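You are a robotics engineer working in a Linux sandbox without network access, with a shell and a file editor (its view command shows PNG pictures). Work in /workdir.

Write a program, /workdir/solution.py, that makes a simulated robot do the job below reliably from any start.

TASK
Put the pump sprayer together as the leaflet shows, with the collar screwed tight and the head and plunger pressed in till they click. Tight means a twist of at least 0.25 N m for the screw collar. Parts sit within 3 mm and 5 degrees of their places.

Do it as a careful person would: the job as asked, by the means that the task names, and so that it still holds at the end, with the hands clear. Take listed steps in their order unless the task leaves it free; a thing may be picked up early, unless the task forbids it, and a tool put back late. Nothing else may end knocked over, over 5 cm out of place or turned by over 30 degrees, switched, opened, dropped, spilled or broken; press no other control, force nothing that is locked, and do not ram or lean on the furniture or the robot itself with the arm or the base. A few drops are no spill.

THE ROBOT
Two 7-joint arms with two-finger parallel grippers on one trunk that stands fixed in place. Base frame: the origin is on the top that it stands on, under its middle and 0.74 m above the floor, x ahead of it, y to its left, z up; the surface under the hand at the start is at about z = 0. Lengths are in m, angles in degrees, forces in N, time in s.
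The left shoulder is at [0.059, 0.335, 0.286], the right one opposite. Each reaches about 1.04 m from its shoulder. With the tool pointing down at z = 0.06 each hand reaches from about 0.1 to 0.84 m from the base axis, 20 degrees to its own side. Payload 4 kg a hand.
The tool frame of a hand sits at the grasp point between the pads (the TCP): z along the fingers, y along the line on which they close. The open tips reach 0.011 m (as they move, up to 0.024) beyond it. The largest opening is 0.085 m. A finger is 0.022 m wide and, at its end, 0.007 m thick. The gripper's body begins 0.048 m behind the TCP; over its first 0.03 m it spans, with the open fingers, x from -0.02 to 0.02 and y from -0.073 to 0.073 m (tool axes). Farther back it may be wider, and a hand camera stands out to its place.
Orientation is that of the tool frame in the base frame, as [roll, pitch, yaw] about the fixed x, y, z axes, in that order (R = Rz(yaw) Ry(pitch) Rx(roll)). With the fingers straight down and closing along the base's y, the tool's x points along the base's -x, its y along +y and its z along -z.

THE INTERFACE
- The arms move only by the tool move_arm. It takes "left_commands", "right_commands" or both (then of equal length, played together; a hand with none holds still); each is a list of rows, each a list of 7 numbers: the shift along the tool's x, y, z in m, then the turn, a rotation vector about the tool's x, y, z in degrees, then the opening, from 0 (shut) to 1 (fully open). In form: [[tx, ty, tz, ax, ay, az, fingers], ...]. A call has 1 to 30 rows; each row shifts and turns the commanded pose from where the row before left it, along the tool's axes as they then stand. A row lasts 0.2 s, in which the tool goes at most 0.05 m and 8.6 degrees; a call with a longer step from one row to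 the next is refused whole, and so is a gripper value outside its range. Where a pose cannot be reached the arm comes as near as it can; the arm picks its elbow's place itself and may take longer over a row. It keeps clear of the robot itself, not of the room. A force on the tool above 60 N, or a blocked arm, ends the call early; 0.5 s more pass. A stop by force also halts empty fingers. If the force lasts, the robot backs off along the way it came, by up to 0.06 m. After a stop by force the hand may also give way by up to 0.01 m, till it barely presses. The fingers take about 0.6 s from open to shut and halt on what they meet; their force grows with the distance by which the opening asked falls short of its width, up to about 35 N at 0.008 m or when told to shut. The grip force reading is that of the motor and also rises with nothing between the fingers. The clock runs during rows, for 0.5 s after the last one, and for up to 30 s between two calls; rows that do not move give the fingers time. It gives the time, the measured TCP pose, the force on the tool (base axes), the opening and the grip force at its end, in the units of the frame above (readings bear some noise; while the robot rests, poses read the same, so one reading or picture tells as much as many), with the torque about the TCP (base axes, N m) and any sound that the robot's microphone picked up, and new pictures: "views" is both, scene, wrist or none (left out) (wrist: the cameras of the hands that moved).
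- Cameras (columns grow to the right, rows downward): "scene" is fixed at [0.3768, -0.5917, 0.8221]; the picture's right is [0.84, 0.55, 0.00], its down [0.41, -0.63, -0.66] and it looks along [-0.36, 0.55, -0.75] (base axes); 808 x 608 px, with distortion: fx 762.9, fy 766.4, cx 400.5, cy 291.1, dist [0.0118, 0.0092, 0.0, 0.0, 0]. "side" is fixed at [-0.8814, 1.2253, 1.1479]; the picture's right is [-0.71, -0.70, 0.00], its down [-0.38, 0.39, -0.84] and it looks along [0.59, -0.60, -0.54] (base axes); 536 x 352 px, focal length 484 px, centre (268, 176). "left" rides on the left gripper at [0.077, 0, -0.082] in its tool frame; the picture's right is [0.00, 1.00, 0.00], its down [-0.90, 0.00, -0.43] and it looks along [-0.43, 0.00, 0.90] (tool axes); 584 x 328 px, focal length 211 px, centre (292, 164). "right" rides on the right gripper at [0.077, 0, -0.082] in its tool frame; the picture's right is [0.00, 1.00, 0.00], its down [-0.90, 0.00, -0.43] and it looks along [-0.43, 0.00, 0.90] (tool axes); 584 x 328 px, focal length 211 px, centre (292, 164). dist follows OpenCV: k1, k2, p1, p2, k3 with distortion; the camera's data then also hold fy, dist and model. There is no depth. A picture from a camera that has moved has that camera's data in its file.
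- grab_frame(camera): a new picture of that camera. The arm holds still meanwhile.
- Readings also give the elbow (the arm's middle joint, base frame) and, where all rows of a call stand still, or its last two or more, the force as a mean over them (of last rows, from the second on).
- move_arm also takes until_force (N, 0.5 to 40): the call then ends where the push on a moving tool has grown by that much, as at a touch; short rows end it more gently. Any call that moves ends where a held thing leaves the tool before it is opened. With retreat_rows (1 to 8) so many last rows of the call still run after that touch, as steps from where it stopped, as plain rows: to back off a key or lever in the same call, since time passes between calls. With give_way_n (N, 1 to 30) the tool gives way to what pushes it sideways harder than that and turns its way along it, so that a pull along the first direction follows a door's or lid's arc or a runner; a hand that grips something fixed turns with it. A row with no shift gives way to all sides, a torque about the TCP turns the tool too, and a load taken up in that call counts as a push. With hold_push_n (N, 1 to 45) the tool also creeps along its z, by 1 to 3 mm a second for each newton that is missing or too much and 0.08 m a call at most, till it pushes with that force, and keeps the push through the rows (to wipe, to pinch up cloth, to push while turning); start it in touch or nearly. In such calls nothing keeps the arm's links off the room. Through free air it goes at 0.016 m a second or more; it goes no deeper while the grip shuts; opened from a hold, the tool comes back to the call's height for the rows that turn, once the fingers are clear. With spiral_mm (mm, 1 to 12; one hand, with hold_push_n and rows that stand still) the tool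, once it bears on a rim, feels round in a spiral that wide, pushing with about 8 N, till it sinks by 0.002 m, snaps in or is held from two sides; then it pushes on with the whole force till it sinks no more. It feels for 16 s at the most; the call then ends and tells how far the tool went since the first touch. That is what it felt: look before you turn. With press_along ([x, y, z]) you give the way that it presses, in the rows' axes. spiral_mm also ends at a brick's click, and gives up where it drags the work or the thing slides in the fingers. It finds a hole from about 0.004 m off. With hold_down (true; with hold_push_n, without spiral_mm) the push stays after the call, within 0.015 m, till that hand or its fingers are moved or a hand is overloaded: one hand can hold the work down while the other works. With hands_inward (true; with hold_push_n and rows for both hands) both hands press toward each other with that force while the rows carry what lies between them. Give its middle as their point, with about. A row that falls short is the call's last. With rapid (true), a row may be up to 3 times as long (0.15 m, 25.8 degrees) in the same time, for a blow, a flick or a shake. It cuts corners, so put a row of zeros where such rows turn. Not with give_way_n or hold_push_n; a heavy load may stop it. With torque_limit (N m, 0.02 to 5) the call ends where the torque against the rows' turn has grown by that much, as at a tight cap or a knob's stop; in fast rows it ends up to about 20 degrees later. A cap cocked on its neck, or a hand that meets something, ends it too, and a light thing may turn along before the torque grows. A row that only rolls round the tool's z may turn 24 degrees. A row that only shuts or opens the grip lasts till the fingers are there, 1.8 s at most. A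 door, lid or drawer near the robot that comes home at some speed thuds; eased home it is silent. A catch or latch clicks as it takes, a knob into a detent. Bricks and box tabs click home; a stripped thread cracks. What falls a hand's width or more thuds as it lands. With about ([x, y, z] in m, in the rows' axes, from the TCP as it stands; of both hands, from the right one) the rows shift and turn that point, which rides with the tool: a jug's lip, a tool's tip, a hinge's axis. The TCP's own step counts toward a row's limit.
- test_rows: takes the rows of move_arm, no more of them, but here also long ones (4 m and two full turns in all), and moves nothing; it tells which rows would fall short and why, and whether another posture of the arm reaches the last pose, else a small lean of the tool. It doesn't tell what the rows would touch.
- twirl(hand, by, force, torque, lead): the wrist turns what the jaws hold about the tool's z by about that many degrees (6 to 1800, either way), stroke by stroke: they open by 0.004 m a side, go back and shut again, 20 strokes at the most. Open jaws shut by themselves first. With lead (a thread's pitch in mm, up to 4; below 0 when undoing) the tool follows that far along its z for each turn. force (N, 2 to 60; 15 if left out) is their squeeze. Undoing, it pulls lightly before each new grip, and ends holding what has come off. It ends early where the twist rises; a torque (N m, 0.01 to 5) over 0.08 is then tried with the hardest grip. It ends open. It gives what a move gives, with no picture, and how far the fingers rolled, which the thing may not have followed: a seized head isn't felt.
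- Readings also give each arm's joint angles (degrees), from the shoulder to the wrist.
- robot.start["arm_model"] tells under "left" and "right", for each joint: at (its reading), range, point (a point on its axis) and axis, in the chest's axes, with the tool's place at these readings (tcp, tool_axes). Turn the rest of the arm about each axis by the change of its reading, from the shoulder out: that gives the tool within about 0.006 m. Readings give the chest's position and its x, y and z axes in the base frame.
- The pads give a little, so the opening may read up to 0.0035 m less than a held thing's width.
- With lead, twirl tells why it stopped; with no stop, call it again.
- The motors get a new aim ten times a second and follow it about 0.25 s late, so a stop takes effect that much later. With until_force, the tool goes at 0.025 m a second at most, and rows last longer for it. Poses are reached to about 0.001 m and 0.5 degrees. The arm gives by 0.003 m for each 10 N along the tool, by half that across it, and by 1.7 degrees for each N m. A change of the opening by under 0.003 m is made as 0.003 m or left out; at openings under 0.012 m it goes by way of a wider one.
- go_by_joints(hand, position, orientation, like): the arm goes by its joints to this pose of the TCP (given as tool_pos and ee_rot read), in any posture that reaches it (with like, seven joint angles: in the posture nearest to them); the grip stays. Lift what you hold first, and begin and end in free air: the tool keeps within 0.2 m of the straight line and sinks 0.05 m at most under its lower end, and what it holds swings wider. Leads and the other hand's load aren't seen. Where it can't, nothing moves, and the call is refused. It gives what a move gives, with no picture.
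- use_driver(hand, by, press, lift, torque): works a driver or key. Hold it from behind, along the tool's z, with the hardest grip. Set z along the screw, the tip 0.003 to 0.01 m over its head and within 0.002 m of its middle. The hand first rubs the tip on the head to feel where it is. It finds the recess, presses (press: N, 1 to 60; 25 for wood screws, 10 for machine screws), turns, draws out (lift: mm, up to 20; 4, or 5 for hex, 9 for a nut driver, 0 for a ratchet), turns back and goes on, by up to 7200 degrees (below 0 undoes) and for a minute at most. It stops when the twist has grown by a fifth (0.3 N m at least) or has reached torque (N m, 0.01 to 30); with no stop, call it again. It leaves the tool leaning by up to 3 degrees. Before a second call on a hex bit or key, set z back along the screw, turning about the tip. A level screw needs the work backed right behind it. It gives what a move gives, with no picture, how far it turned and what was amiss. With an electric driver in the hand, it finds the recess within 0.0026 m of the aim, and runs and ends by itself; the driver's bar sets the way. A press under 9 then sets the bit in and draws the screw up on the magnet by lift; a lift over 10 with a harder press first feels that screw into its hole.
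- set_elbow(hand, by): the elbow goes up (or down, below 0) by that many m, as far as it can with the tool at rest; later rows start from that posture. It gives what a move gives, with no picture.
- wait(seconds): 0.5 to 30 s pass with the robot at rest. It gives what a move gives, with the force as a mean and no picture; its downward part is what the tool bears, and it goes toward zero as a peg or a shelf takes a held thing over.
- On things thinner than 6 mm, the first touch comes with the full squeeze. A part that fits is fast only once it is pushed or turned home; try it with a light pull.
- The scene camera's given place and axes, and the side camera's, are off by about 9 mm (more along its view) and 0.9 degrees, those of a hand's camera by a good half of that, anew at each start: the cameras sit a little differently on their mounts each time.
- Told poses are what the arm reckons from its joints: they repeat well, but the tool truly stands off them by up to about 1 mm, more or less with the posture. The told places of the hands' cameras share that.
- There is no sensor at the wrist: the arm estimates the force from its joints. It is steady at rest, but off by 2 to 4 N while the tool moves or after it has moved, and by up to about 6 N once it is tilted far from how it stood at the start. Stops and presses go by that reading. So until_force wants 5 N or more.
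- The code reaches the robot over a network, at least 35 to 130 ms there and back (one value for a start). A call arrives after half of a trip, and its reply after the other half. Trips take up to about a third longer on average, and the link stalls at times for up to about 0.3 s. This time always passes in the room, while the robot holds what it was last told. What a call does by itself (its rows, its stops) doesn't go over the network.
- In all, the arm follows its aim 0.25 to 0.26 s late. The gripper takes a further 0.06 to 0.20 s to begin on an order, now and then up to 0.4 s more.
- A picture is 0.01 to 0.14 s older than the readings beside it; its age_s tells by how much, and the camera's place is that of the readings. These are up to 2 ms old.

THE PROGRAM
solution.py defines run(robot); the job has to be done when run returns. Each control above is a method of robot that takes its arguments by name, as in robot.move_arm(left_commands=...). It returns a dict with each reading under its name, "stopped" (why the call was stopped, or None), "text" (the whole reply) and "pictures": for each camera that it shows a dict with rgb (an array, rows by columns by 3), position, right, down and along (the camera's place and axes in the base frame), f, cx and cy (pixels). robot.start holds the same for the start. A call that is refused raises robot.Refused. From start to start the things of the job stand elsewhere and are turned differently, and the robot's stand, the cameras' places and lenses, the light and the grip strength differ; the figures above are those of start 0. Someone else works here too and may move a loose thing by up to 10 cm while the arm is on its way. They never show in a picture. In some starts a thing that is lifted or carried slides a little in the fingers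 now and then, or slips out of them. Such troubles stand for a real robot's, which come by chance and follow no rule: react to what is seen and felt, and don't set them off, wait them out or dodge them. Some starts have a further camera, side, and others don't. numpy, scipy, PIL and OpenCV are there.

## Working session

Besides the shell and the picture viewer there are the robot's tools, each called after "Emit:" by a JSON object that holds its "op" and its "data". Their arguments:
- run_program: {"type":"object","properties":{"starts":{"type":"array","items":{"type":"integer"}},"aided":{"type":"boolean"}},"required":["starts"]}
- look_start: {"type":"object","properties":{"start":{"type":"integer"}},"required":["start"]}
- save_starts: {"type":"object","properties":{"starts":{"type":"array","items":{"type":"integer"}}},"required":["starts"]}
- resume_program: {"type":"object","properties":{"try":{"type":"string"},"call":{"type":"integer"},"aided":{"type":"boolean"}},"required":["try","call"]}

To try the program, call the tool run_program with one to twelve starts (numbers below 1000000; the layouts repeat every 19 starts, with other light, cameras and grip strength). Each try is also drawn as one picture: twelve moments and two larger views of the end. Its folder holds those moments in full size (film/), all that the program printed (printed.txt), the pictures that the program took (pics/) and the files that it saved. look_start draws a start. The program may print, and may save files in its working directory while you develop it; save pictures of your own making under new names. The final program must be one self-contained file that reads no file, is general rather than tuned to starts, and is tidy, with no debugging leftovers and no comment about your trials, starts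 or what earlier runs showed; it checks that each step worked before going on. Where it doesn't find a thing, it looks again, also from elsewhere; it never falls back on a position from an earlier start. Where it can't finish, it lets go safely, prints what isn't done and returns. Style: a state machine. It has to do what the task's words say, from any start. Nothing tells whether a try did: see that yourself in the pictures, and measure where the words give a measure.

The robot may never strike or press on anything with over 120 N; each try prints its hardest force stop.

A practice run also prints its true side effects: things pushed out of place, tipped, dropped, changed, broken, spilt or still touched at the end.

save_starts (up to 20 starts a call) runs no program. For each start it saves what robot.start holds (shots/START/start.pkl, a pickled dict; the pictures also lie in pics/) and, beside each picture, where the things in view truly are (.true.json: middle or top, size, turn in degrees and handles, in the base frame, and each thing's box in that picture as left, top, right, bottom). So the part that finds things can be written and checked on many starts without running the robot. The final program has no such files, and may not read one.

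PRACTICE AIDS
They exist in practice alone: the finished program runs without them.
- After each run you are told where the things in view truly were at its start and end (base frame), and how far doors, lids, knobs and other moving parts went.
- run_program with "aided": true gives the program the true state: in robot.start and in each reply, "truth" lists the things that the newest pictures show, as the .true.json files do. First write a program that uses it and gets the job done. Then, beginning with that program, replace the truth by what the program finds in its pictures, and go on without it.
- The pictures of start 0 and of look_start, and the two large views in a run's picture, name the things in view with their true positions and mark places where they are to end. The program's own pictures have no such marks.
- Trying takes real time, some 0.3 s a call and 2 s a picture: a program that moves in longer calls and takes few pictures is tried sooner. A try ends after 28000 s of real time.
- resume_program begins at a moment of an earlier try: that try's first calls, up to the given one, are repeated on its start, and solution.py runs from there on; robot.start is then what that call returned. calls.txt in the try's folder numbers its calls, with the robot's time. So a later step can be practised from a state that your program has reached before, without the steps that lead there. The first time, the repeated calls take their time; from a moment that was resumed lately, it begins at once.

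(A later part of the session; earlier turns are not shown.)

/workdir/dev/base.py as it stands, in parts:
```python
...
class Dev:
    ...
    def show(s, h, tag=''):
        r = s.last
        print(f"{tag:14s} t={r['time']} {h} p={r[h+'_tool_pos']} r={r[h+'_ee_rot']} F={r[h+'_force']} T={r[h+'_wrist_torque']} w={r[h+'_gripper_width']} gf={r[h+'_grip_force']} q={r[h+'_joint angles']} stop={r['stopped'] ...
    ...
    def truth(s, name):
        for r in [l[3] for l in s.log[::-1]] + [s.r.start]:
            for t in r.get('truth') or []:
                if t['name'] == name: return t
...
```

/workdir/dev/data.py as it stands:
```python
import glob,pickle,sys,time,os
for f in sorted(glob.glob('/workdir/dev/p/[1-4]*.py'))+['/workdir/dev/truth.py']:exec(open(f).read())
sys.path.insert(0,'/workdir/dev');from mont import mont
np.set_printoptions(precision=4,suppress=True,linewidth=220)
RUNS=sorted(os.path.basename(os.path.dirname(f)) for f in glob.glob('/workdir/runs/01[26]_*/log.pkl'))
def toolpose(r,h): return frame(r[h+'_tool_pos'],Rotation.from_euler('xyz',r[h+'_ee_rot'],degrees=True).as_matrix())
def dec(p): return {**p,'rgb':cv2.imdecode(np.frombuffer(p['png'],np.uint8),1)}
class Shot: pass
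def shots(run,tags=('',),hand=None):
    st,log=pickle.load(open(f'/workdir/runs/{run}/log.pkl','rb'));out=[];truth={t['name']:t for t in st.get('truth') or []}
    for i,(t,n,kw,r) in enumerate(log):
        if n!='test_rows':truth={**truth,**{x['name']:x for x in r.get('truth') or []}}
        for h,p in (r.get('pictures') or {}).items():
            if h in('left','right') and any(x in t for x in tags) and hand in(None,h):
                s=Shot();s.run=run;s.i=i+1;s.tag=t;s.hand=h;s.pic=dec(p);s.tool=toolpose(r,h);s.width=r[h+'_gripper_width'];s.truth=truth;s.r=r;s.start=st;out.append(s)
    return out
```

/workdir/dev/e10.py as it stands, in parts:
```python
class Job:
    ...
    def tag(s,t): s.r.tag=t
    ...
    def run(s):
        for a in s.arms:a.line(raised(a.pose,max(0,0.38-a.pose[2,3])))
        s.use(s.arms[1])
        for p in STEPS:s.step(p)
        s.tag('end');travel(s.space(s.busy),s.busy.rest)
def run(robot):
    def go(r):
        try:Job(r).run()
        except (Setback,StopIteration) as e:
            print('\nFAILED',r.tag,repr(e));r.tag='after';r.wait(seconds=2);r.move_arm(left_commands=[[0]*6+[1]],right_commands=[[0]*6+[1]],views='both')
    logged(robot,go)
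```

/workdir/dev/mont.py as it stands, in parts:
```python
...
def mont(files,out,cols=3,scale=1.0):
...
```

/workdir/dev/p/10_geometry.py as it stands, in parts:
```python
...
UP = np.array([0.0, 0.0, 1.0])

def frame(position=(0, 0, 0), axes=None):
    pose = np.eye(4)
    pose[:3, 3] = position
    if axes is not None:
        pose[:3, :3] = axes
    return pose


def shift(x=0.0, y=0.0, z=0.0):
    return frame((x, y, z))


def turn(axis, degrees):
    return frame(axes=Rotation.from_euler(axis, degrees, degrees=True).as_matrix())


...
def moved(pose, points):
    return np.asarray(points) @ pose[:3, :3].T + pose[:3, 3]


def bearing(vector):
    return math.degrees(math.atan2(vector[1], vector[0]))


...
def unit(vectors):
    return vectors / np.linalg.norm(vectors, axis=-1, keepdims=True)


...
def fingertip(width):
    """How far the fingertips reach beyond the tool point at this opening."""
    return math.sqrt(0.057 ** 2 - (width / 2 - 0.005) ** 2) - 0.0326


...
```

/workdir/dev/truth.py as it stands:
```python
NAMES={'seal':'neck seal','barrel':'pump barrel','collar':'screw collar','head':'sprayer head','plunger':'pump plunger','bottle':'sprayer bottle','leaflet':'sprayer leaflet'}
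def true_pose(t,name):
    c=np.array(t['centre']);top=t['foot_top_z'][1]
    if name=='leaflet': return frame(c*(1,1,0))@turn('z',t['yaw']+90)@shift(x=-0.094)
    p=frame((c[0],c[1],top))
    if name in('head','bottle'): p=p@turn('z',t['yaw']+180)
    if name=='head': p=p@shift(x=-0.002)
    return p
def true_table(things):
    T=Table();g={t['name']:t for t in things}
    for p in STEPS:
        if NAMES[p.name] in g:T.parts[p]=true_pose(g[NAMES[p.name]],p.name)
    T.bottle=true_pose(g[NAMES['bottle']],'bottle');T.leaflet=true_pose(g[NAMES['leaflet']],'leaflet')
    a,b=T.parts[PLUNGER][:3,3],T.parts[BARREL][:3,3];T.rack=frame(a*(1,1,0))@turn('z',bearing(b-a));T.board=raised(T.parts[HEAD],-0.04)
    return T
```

```bash
cd /workdir && cat > dev/p/40_shapes.py <<'E'


# ---------------------------------------------------------------- what things look like

EDGE_SPACING = 0.002


def circle(radius, height, spacing):
    """Points round a level circle, and the tangents there."""
    angles = np.linspace(0, 2 * np.pi, max(12, round(2 * np.pi * radius / spacing)), endpoint=False)
    outward = np.c_[np.cos(angles), np.sin(angles), 0 * angles]
    return radius * outward + height * UP, np.cross(UP, outward)


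def segment(start, end, spacing):
    """Points along a straight line, and the tangents there."""
    count = min(60, max(1, round(np.linalg.norm(end - start) / spacing)))
    return start + np.outer((np.arange(count) + 0.5) / count, end - start), np.tile(unit(end - start), (count, 1))


def crossing(start, way, low, high):
    """The shares of their way at which rays enter and leave the space between two planes."""
    way = np.where(np.abs(way) < 1e-9, 1e-9, way)
    return np.sort([(low - start) / way, (high - start) / way], axis=0)


class Drum:
    """A cylinder about its own z axis, hollow if it has a bore."""

    def __init__(self, colour, radius, top, bottom, bore=0.0, pose=frame()):
        self.colour, self.radius, self.top, self.bottom, self.bore, self.pose = colour, radius, top, bottom, bore, pose

    def edges(self, eye):
        near, far = sorted((self.top, self.bottom), key=lambda height: abs(eye[2] - height))
        curves = [circle(self.radius, height, EDGE_SPACING) for height in (near, far)]
        if self.bore:
            curves.append(circle(self.bore, near, EDGE_SPACING))
        if math.hypot(*eye[:2]) > 1.5 * self.radius:
            spread = math.degrees(math.acos(self.radius / math.hypot(*eye[:2])))
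            for side in (-1, 1):
                ends = moved(turn("z", bearing(eye) + side * spread), [(self.radius, 0, near), (self.radius, 0, far)])
                curves.append(segment(*ends, 2 * EDGE_SPACING))
        return curves

    def skin(self):
        ends = [((self.radius + self.bore) / 2, height) for height in (self.top, self.bottom)]
        walls = [(self.radius, height) for height in np.linspace(self.top, self.bottom, 4)[1:3]]
        return np.vstack([circle(radius, height, 0.008)[0] for radius, height in ends + walls])

    def hides(self, points, eye):
        way = eye - points
        a, b = (way[:, :2] ** 2).sum(1) + 1e-12, (points[:, :2] * way[:, :2]).sum(1)

        def within(radius):
            root = np.sqrt(np.maximum(b ** 2 - a * ((points[:, :2] ** 2).sum(1) - radius ** 2), 0))
            return (-b - root) / a, (-b + root) / a

        level = crossing(points[:, 2], way[:, 2], self.bottom + 1e-4, self.top - 1e-4)
        wall, hole = within(self.radius - 1e-4), within(self.bore + 1e-4)
        enter, leave = np.maximum(np.maximum(level[0], wall[0]), 0), np.minimum(np.minimum(level[1], wall[1]), 1)
        return (enter < leave) & ((enter < hole[0]) | (leave > hole[1]))


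class Block:
    """A box whose corners are rounded off, so that only the middles of its edges show."""

    def __init__(self, colour, low, high, pose=frame()):
        self.colour, self.low, self.high, self.pose = colour, np.array(low), np.array(high), pose

    def edges(self, eye):
        curves = []
        for axis, corner in itertools.product(range(3), itertools.product(*zip(self.low, self.high))):
            length = self.high[axis] - self.low[axis]
            if corner[axis] == self.low[axis] and length > 0.01:
                along = np.eye(3)[axis]
                curves.append(segment(corner + 0.003 * along, corner + (length - 0.003) * along, 1.5 * EDGE_SPACING))
        return curves

    def skin(self):
        shares = [s for s in itertools.product((0, 0.2, 0.5, 0.8, 1), repeat=3) if s.count(0) + s.count(1) == 1]
        return self.low + np.array(shares) * (self.high - self.low)

    def hides(self, points, eye):
        enter, leave = crossing(points, eye - points, self.low + 1e-4, self.high - 1e-4)
        return np.maximum(enter.max(1), 0) < np.minimum(leave.min(1), 1)


ALONG_X = turn("y", 90)
SHAPES = {
    "bottle": (Drum("white", 0.0195, 0, -0.018, bore=0.0155), Drum("white", 0.045, -0.045, -0.1)),
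    "seal": (Drum("red", 0.020, 0, -0.004, bore=0.013), Drum("red", 0.015, -0.004, -0.012, bore=0.013)),
    "barrel": (Drum("grey", 0.012, 0, -0.036, bore=0.010), Drum("grey", 0.020, -0.036, -0.040),
               Drum("grey", 0.012, -0.040, -0.102), Drum("grey", 0.003, -0.102, -0.156)),
    "collar": (Drum("dark", 0.026, 0, -0.004, bore=0.014), Drum("dark", 0.026, -0.004, -0.022, bore=0.021)),
    "head": (Drum("green", 0.019, 0, -0.030, bore=0.0125),
             Block("green", (-0.095, -0.012, -0.022), (-0.017, 0.012, -0.004)),
             Block("dark", (-0.053, -0.007, -0.004), (-0.023, 0.007, 0.0)),
             Drum("green", 0.0055, 0.072, 0.03, pose=shift(z=-0.013) @ ALONG_X),
             Drum("yellow", 0.007, 0.082, 0.072, pose=shift(z=-0.013) @ ALONG_X)),
    "plunger": (Drum("yellow", 0.017, -0.0005, -0.013), Drum("dark", 0.015, -0.014, -0.028),
                Drum("grey", 0.004, -0.028, -0.110), Drum("red", 0.0095, -0.110, -0.118)),
}


def finger_blocks(width):
    """The fingers and their linkage in the tool frame, a little oversize."""
    tip = fingertip(width)
    return [Block("dark", low, high, turn("z", side)) for side in (0, 180) for low, high in (
        ((-0.013, width / 2 - 0.001, tip - 0.045), (0.013, width / 2 + 0.011, tip + 0.002)),
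        ((-0.018, width / 2 + 0.006, -0.09), (0.018, width / 2 + 0.026, tip - 0.02)),
        ((-0.022, 0.0, -0.09), (0.022, width / 2 + 0.036, tip - 0.042)))]
E
cat > dev/p/45_vision.py <<'E'


# ---------------------------------------------------------------- seeing

def ramp(values, zero, one):
    return np.clip((values - zero) / (one - zero), 0, 1)


def colour_maps(rgb):
    """For each colour's name, how well each pixel fits it, from 0 to 1."""
    red, green, blue = np.log(cv2.GaussianBlur(rgb, (0, 0), 0.7) + 8).transpose(2, 0, 1)
    hue, chroma = np.degrees(np.arctan2(green - blue, red - green)), np.hypot(green - blue, red - green)
    light = rgb.mean(2) / np.median(rgb[:len(rgb) * 2 // 3].mean(2))
    plain = ramp(chroma, 0.2, 0.12)

    def tinted(middle, spread, least):
        return ramp(np.abs(hue - middle), spread + 6, spread) * ramp(chroma, least - 0.1, least)

    return {"red": tinted(5, 22, 0.4), "yellow": tinted(84, 12, 0.5), "green": tinted(120, 18, 0.3),
            "wood": tinted(58, 12, 0.25), "white": plain * ramp(light, 0.95, 1.25),
            "grey": plain * ramp(light, 0.2, 0.35), "dark": ramp(chroma, 0.3, 0.2) * ramp(light, 0.95, 0.75)}


def twisted(twist):
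    """The pose for a shift and a rotation vector in degrees."""
    return frame(twist[:3], cv2.Rodrigues(np.radians(twist[3:]))[0])


def camera_pose(picture):
    axes = Rotation.from_matrix(np.array([picture[name] for name in ("right", "down", "along")]).T)
    return frame(picture["position"], axes.as_matrix())


class View:
    """One picture of a hand camera, with the tool's pose and the camera's place on the tool."""

    def __init__(self, picture, tool, width, mount):
        rgb = np.asarray(picture["rgb"], np.float32)
        self.tool, self.mount = tool, mount
        self.focal, self.middle = picture["f"], np.array([picture["cx"], picture["cy"]]) - 0.5
        self.size = np.array(rgb.shape[1::-1])
        self.fingers = [(block, tool) for block in finger_blocks(width)]
        self.colours = colour_maps(rgb)
        smooth = cv2.GaussianBlur(np.sqrt(rgb + 4), (0, 0), 0.7)
        self.slopes = [cv2.Scharr(smooth, -1, dx, 1 - dx, scale=1 / 32) for dx in (1, 0)]
        across = [((self.slopes[0] * math.cos(a) + self.slopes[1] * math.sin(a)) ** 2).sum(2)
                  for a in np.arange(8) * np.pi / 8]
        self.edges = np.array([ramp(np.sqrt(across[k]) - np.sqrt(across[k - 4]), 0.05, 0.5) for k in range(8)])

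    @property
    def camera(self):
        return self.tool @ self.mount

    def project(self, points, mount=None):
        local = moved(np.linalg.inv(self.tool @ (self.mount if mount is None else mount)), points)
        return self.focal * local[..., :2] / np.maximum(local[..., 2:], 0.01) + self.middle

    def lookup(self, image, pixels, *layer):
        """The image's values at the nearest pixels; 0 outside the picture."""
        whole = np.rint(pixels).astype(int)
        inside = np.clip(whole, 0, self.size - 1)
        return image[(*layer, inside[..., 1], inside[..., 0])] * (whole == inside).all(-1)

    def shows(self, points, bodies=()):
        """Which points lie in the picture and behind neither the fingers nor the given (body, pose) pairs."""
        pixels = self.project(points)
        seen = ((pixels > 2) & (pixels < self.size - 3)).all(1)
        for body, pose in (*self.fingers, *bodies):
            inverse = np.linalg.inv(pose @ body.pose)
            seen &= ~body.hides(moved(inverse, points), moved(inverse, self.camera[:3, 3]))
        return seen

    def contrast(self, pixels, normals):
        """How sharply the colour changes along the normals, at pixels that need not be whole."""
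        slopes = [cv2.remap(slope, pixels.astype(np.float32), None, cv2.INTER_CUBIC) for slope in self.slopes]
        return np.linalg.norm(slopes[0] * normals[..., :1] + slopes[1] * normals[..., 1:], axis=-1)


class Outline:
    """The edges and coloured spots that a thing at a pose should show in a view, in the thing's frame."""

    def __init__(self, view, shape, pose, covers=()):
        self.view, self.pose = view, pose
        bodies = [(body, pose) for body in shape] + list(covers)
        points, tangents, self.spots = [], [], []
        for body in shape:
            for along, tangent in body.edges(moved(np.linalg.inv(pose @ body.pose), view.camera[:3, 3])):
                points.append(moved(body.pose, along))
                tangents.append(tangent @ body.pose[:3, :3].T)
            skin = moved(body.pose, body.skin())
            self.spots.append((body.colour, skin[view.shows(moved(pose, skin), bodies)]))
        points, tangents = np.vstack(points), np.vstack(tangents)
        seen = view.shows(moved(pose, points), bodies)
        self.points = points[seen]
        steps = view.project(moved(pose, self.points + 1e-4 * tangents[seen])) - view.project(moved(pose, self.points))
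        self.normals = unit(steps[:, ::-1] * (1, -1) + 1e-12)
        self.targets = self.weights = None

    def scores(self, offsets):
        """How well the picture bears the thing out, from 0 to 1, for each of these shifts of it."""
        view, spots = self.view, sum(len(points) for _, points in self.spots)
        if len(self.points) < 25 or spots < 6:
            return np.zeros(len(offsets))
        colour = sum(view.lookup(view.colours[name], view.project(moved(self.pose, points) + offsets[:, None])).sum(1)
                     for name, points in self.spots) / spots
        hopeful = colour > 0.25
        layers = np.rint(np.arctan2(self.normals[:, 1], self.normals[:, 0]) / (np.pi / 8)).astype(int) % 8
        pixels = view.project(moved(self.pose, self.points) + offsets[hopeful, None])
        scores = np.zeros(len(offsets))
        scores[hopeful] = colour[hopeful] * view.lookup(view.edges, pixels, layers).mean(1)
        return scores

    def snap(self, reach):
        """Pairs each point with the sharpest edge within so many pixels of it."""
        offsets = np.arange(-reach - 0.25, reach + 0.3, 0.25)
        pixels = self.view.project(moved(self.pose, self.points))
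        profile = self.view.contrast(pixels[:, None] + offsets[:, None] * self.normals[:, None], self.normals[:, None])
        inner = profile[:, 1:-1]
        peaks = inner * ((inner > profile[:, :-2]) & (inner >= profile[:, 2:]))
        best = (peaks * np.exp(-(offsets[1:-1] / reach) ** 2)).argmax(1)
        self.targets = pixels + offsets[1:-1][best, None] * self.normals
        self.weights = ramp(peaks[np.arange(len(best)), best], 0.1, 0.6)
        return self

    def errors(self, pose, mount=None):
        pixels = self.view.project(moved(pose, self.points), mount)
        return ((pixels - self.targets) * self.normals).sum(1) * self.weights


def solve(errors, leeway):
    """The changes, each about as large as its leeway at most, that make the errors in pixels smallest."""
    leeway = np.asarray(leeway, float)

    def residuals(free):
        changes = np.zeros(leeway.shape)
        changes[leeway > 0] = free * leeway[leeway > 0]
        misses = errors(changes)
        return np.r_[np.sign(misses) * np.sqrt(np.log1p((misses / 0.6) ** 2)) * 0.6, free]

    changes = np.zeros(leeway.shape)
    changes[leeway > 0] = least_squares(residuals, np.zeros((leeway > 0).sum()), method="lm", xtol=1e-4).x
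    return changes * leeway


def refine(views, shape, pose, leeway, covers=()):
    """Fits a thing's pose to the edges in the views; the leeway holds for shifts and turns in its own frame."""
    fitted = pose
    for reach in (3.0, 2.0, 1.5):
        outlines = [Outline(view, shape, fitted, covers) for view in views]
        outlines = [outline.snap(reach) for outline in outlines if len(outline.points) >= 25]
        if not outlines:
            break
        fitted = pose @ twisted(solve(lambda twist: np.concatenate([o.errors(pose @ twisted(twist)) for o in outlines]),
                                      leeway))
    return fitted


def level_offsets(radius, step):
    ticks = np.arange(-round(radius / step), round(radius / step) + 1) * step
    return np.array([(x, y, 0.0) for x in ticks for y in ticks])


def scan(view, shape, pose, radius, covers=()):
    """The best level shift of a thing within the radius, as (score, pose)."""
    step = 1.3 * np.linalg.norm(pose[:3, 3] - view.camera[:3, 3]) / view.focal
    offsets = level_offsets(radius, step)
    scores = Outline(view, shape, pose, covers).scores(offsets)
    return scores.max(), frame(offsets[scores.argmax()]) @ pose
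E
cat >> dev/data.py <<'E'
def told_mount(s): return np.linalg.inv(toolpose(s.start,s.hand))@camera_pose(s.start['pictures'][s.hand])
def view(s,mount=None): v=View(s.pic,s.tool,s.width,told_mount(s) if mount is None else mount);v.s=s;return v
def tp(s,name): return true_pose(s.truth[NAMES[name]],name)
def draw(v,items,k=3,crop=None,label=''):
    im=cv2.resize(v.s.pic['rgb'][...,::-1],None,fx=k,fy=k,interpolation=cv2.INTER_CUBIC);allp=[]
    for o in items:
        px=v.project(moved(o.pose,o.points));allp.append(px)
        for p in px:cv2.circle(im,tuple(np.rint(((p+0.5)*k-0.5)*16).astype(int)),10 if k>2 else 6,(255,255,0),-1,cv2.LINE_AA,4)
    if crop:
        a=np.vstack(allp) if len(np.vstack(allp)) else np.array([[292,164.]]);c=(a.min(0)+a.max(0))/2;w,h=crop if isinstance(crop,tuple) else (crop,crop)
        x0=int(np.clip(c[0]-w/2,0,584-w));y0=int(np.clip(c[1]-h/2,0,328-h));im=im[int(y0*k):int((y0+h)*k),int(x0*k):int((x0+w)*k)].copy()
    cv2.putText(im,f"s{v.s.run.split('start')[1]} {v.s.i} {label}",(3,13),0,0.45,(0,255,255),1,cv2.LINE_AA);return im
E
python - <<'E'
exec(open('/workdir/dev/data.py').read())
ims=[]
for run in('016_start49','012_start3'):
  for s in shots(run,('overview','cal'),'right')[:7:3]:
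    v=view(s);os_=[];t=time.time();out=[]
    for n in SHAPES:
        p=tp(s,n);sc,q=scan(v,SHAPES[n],p,0.02);q=refine([v],SHAPES[n],q,(0.02,0.02,0,0,0,5*(n=='head')))
        o=Outline(v,SHAPES[n],q);os_.append(o);out.append(f"{n[:3]} {sc:.2f} {((q-p)[:2,3]*1e3).round(1)}")
    print(*out,'%.2f'%(time.time()-t));ims.append(draw(v,os_,1.5))
mont(ims,'/workdir/v/a.png',2)
E
```

```text
bot 0.80 [-0.5  0.7] sea 0.97 [-0.6  2.8] bar 0.26 [-1.3  4.5] col 0.76 [-0.  -0.5] hea 0.44 [ 2.2 -1.9] plu 0.17 [-0.9  2.2] 0.32
bot 0.72 [ 0.8 -0.3] sea 1.00 [1.1 3. ] bar 0.31 [2.7 5.8] col 0.73 [ 0.2 -1.3] hea 0.50 [ 1.9 -3.7] plu 0.21 [3.2 4.2] 0.34
bot 0.57 [ 0.8 -1.9] sea 0.98 [-0.6 -0.1] bar 0.00 [-19.4 -19.4] col 0.76 [-0.8 -2.2] hea 0.00 [-20.8 -20.8] plu 0.00 [-23.9 -17.8] 0.30
bot 0.82 [12.8 -0.3] sea 0.99 [9.8 2. ] bar 0.31 [9.2 8.8] col 0.75 [10.1 -4.1] hea 0.46 [12. -7.] plu 0.18 [9.2 7.5] 0.32
bot 0.75 [-10.3  -3.3] sea 0.99 [-10.5   1.8] bar 0.31 [-8.8  9.3] col 0.76 [-10.7  -4.7] hea 0.49 [-8.3 -8.3] plu 0.20 [-7.4  8.6] 0.32
bot 0.48 [ 6.5 -9.3] sea 0.99 [ 4.9 -2.5] bar 0.00 [-19.5 -19.5] col 0.76 [  4.  -12.1] hea 0.00 [-20.6 -20.6] plu 0.00 [-20.4 -20.4] 0.27
```

View /workdir/v/a.png

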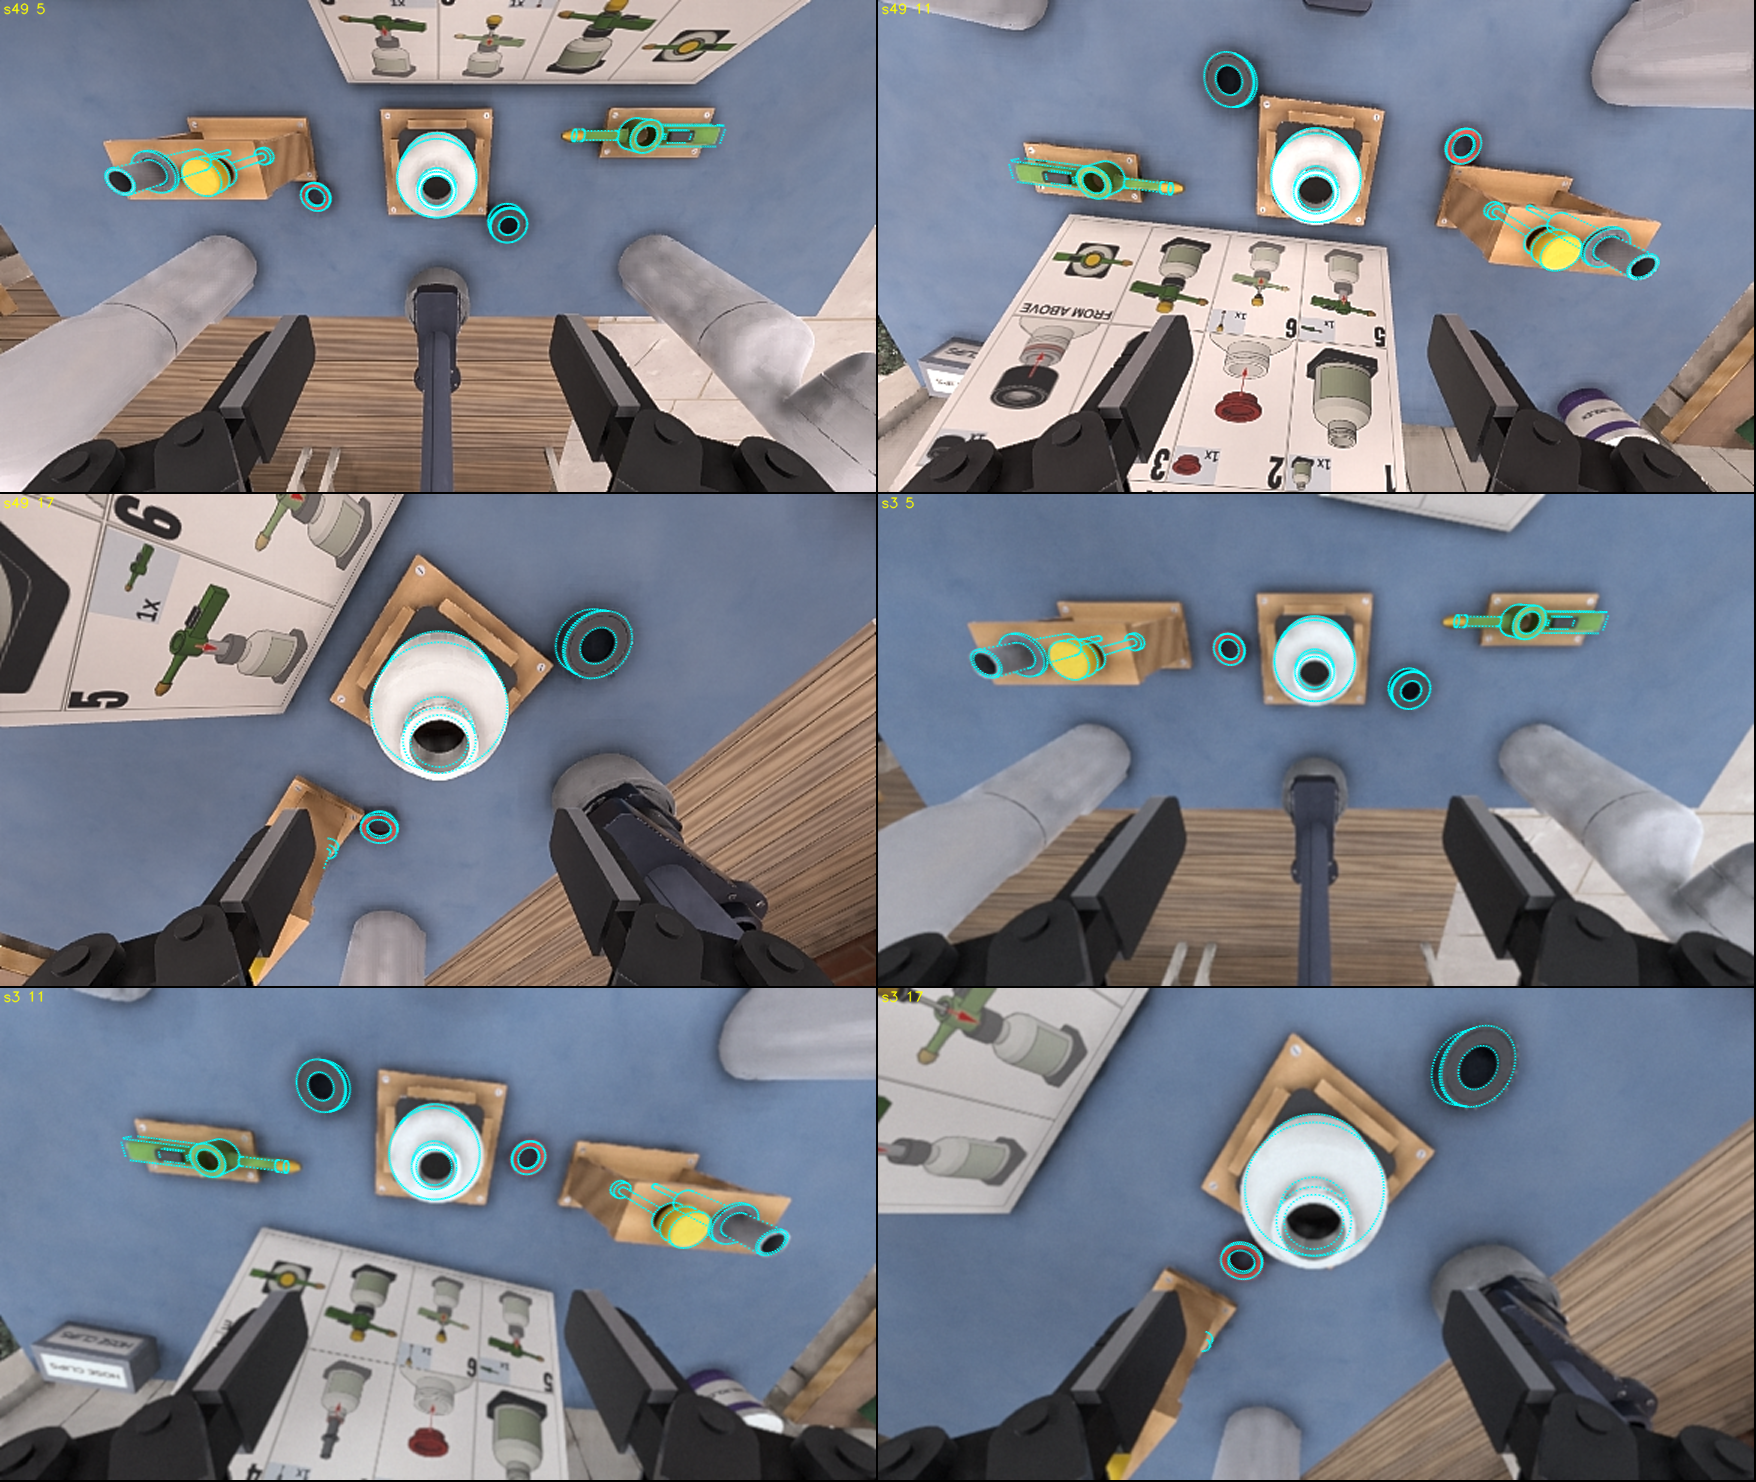

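```bash
cd /workdir && cat > dev/refcal.py <<'E'
exec(open('/workdir/dev/data.py').read())
from multiprocessing import Pool
TOPS={'bottle':(Drum('white',0.0195,0,-0.0003,bore=0.0155),),'seal':(Drum('red',0.020,0,-0.004,bore=0.013),),'barrel':(Drum('grey',0.012,0,-0.036,bore=0.010),),
      'collar':SHAPES['collar'],'head':SHAPES['head'][:1],'plunger':SHAPES['plunger'][:1]}
def things(s):
    t=s.tag
    if t in('cal','overview'): return [n for n in SHAPES if n!='bottle' or tp(s,'seal')[2,3]<0.05]
    n,w=t.split(':')
    if w in('hover','last'):return [n]
    return []
def one(a):
    run,h=a;S=shots(run,('overview','cal','hover','last'),h)
    if len(S)<6:return a,None
    m0=told_mount(S[0]);V=[view(s) for s in S];m=m0
    for it in range(3):
        O=[]
        for v in V:
            v.mount=m
            for n in things(v.s):
                p=tp(v.s,n)
                if v.s.tag=='cal' and n in('seal','barrel') and abs(p[1,3]-tp(v.s,'bottle')[1,3])<0.01 and n=='seal':continue
                if it==0 and v.s.tag.endswith('last'):continue
                sh=TOPS[n];sc,q=scan(v,SHAPES[n] if n in('bottle','head') else sh,p,0.016 if it==0 else 0.003)
                if sc<0.3:continue
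                q=refine([v],sh,q,(0.02,0.02,0,0,0,0));o=Outline(v,sh,q)
                if len(o.points)>=25:O.append((o.snap(1.5),p))
        x=solve(lambda x:np.concatenate([o.errors(p,m0@twisted(x)) for o,p in O]),[0.005]*3+[0.7]*3);m=m0@twisted(x)
    e=np.concatenate([o.errors(p,m) for o,p in O]);print(run,h,len(O),(x[:3]*1e3).round(1),x[3:].round(2),'rms %.2f'%e.std(),flush=True)
    return a,m
if __name__=='__main__':
    R=dict(Pool(2).map(one,[(r,h) for r in RUNS for h in('left','right')],1));pickle.dump(R,open('/workdir/dev/refmounts.pkl','wb'))
E
time OMP_NUM_THREADS=1 python dev/refcal.py
```

```text
012_start1 left 22 [-1.8  0.3 -9.9] [ 0.93  0.28 -0.13] rms 0.72
012_start0 right 33 [ 0.3 -2.9 -7.7] [ 0.9  -0.07  0.41] rms 0.83
012_start11 left 20 [-2.8 -1.9  2.8] [-0.1   0.3  -0.64] rms 0.98
012_start1 right 33 [-2.2  2.6  0.7] [0.04 0.23 0.47] rms 0.82
012_start12 left 22 [-2.1 -2.   5.6] [-0.07  0.26  0.64] rms 0.73
012_start11 right 34 [ 1.7  1.9 -0.4] [ 0.26  0.17 -0.19] rms 0.81
012_start13 left 24 [ 3.5 -3.1 -1.1] [-0.32  0.01  0.28] rms 0.80
012_start12 right 32 [ 3.1 -2.1  0.7] [-0.07 -0.23  0.47] rms 0.95
012_start2 left 22 [  1.5   1.4 -11.4] [ 0.32  0.51 -0.25] rms 0.77
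012_start13 right 32 [-0.1  1.5 -1.8] [ 0.86 -0.46  0.33] rms 1.32
012_start3 left 23 [-2.6 -0.7 10.6] [0.19 0.1  0.17] rms 0.70
012_start2 right 35 [ 1.4  0.6 11.1] [ 0.05 -0.36 -0.25] rms 0.76
012_start4 left 20 [ 6.7  4.1 -1.3] [ 0.07 -0.08  0.23] rms 0.84
012_start3 right 35 [ 0.2  4.2 14.2] [-0.28 -0.09  0.2 ] rms 0.78
012_start4 right 32 [0.1 5.6 1.7] [-0.33  0.26  0.15] rms 0.68
012_start6 left 25 [-0.9 -2.4 -9.1] [ 0.62 -0.1  -0.19] rms 0.87
012_start7 left 22 [ 4.2 -0.2  2.9] [-0.24 -0.14 -0.82] rms 0.90
012_start6 right 34 [ 0.2  2.  -1.7] [ 0.35 -0.2   0.25] rms 0.85
012_start7 right 33 [-2.   2.1  2.5] [0.43 0.03 0.13] rms 0.73
012_start8 left 28 [0.6 5.8 1.8] [-0.31 -0.14 -0.22] rms 1.11
012_start8 right 32 [-1.8  1.  -2.3] [ 0.26 -0.02 -0.28] rms 0.70
012_start9 left 23 [-2.2 -0.2 -4.6] [-0.29  0.47 -0.35] rms 0.90
016_start15 left 23 [4.  1.1 0.4] [-0.16 -0.36 -0.21] rms 1.05
012_start9 right 33 [ 0.8 -3.4  7.8] [-0.53  0.1  -0.06] rms 0.91
016_start16 left 23 [ 3.3 -2.   5.4] [-0.1  -0.23  0.07] rms 1.22
016_start15 right 33 [ 5.2  4.3 -1.3] [-0.28  0.23 -0.05] rms 0.94
016_start17 left 24 [ 0.8 -2.4 -3.9] [-0.25 -0.01 -0.12] rms 0.82
016_start16 right 30 [  5.4  -3.9 -14.7] [-0.24  0.16  0.1 ] rms 0.71
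016_start18 left 24 [-1.5 -9.4 -8.2] [-0.04 -0.1  -0.73] rms 0.90
016_start17 right 36 [ 0.6 -3.6 10.4] [0.53 0.04 0.34] rms 0.92
016_start19 left 19 [ 2.9 -2.9  2.2] [0.28 0.01 0.54] rms 0.81
016_start18 right 33 [-1.2 -1.5 -1.7] [ 0.18 -0.13 -0.14] rms 0.74
016_start24 left 15 [-0.4  0.3 10.4] [-0.41  0.18 -0.14] rms 0.82
016_start19 right 38 [ 0.8 -4.8 -6.7] [0.13 0.04 0.45] rms 0.79
016_start24 right 35 [-2.1 -0.7 -5.3] [ 0.02  0.06 -0.36] rms 0.82
016_start26 right 33 [-0.5 -2.  -1.9] [-0.23  0.09  0.02] rms 0.78
016_start27 left 24 [-1.8  2.9  3.1] [-0.11  0.16  0.32] rms 0.91
016_start27 right 34 [ 5.8 -3.  -0.7] [-0.09 -0.24  0.21] rms 0.95
016_start30 right 34 [0.5 1.5 6.3] [-0.54  0.44  0.46] rms 0.79
016_start33 left 23 [-3.9 -2.2 11.1] [ 0.37 -0.47  0.19] rms 0.83
016_start33 right 31 [ 4.1  2.3 -6.1] [-0.52  0.02 -0.16] rms 0.81
016_start46 right 30 [3.7 2.9 5.1] [ 0.4  -0.58  0.15] rms 0.71
016_start49 left 24 [-2.7 -0.5  0.2] [ 0.26  0.27 -0.23] rms 0.85
016_start49 right 35 [ 0.9 -2.2  3.7] [-0.22 -0.06  0.15] rms 1.26
real	1m13.732s
user	2m20.805s
sys	0m2.101s
```

```bash
cd /workdir && cat >> dev/data.py <<'E'
REF=pickle.load(open('/workdir/dev/refmounts.pkl','rb')) if os.path.exists('/workdir/dev/refmounts.pkl') else {}
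def rview(s): return view(s,REF[s.run,s.hand])
def shelf(z): return [(Block('wood',(-1,-1,-0.05),(1,1,z)),frame())]
E
python - <<'E'
exec(open('/workdir/dev/data.py').read())
ims=[]
for run in('016_start49','016_start18'):
  for s in shots(run,('hover','last')):
    n=s.tag.split(':')[0];v=rview(s);p=tp(s,n);cv=shelf(0.129) if n in('barrel','plunger') else []
    sc,q=scan(v,SHAPES[n],p,0.003,cv);q=refine([v],SHAPES[n],q,(0.02,0.02,0,0,0,5*(n=='head')),cv)
    o=Outline(v,SHAPES[n],q,cv)
    if n!='head':ims.append(draw(v,[o],6 if 'hover' in s.tag else 3.5,70 if 'hover' in s.tag else 120,f"{sc:.2f} {((q-p)[:2,3]*1e3).round(1)}"))
mont(ims,'/workdir/v/a.png',4)
E
```

```text
(no output)
```

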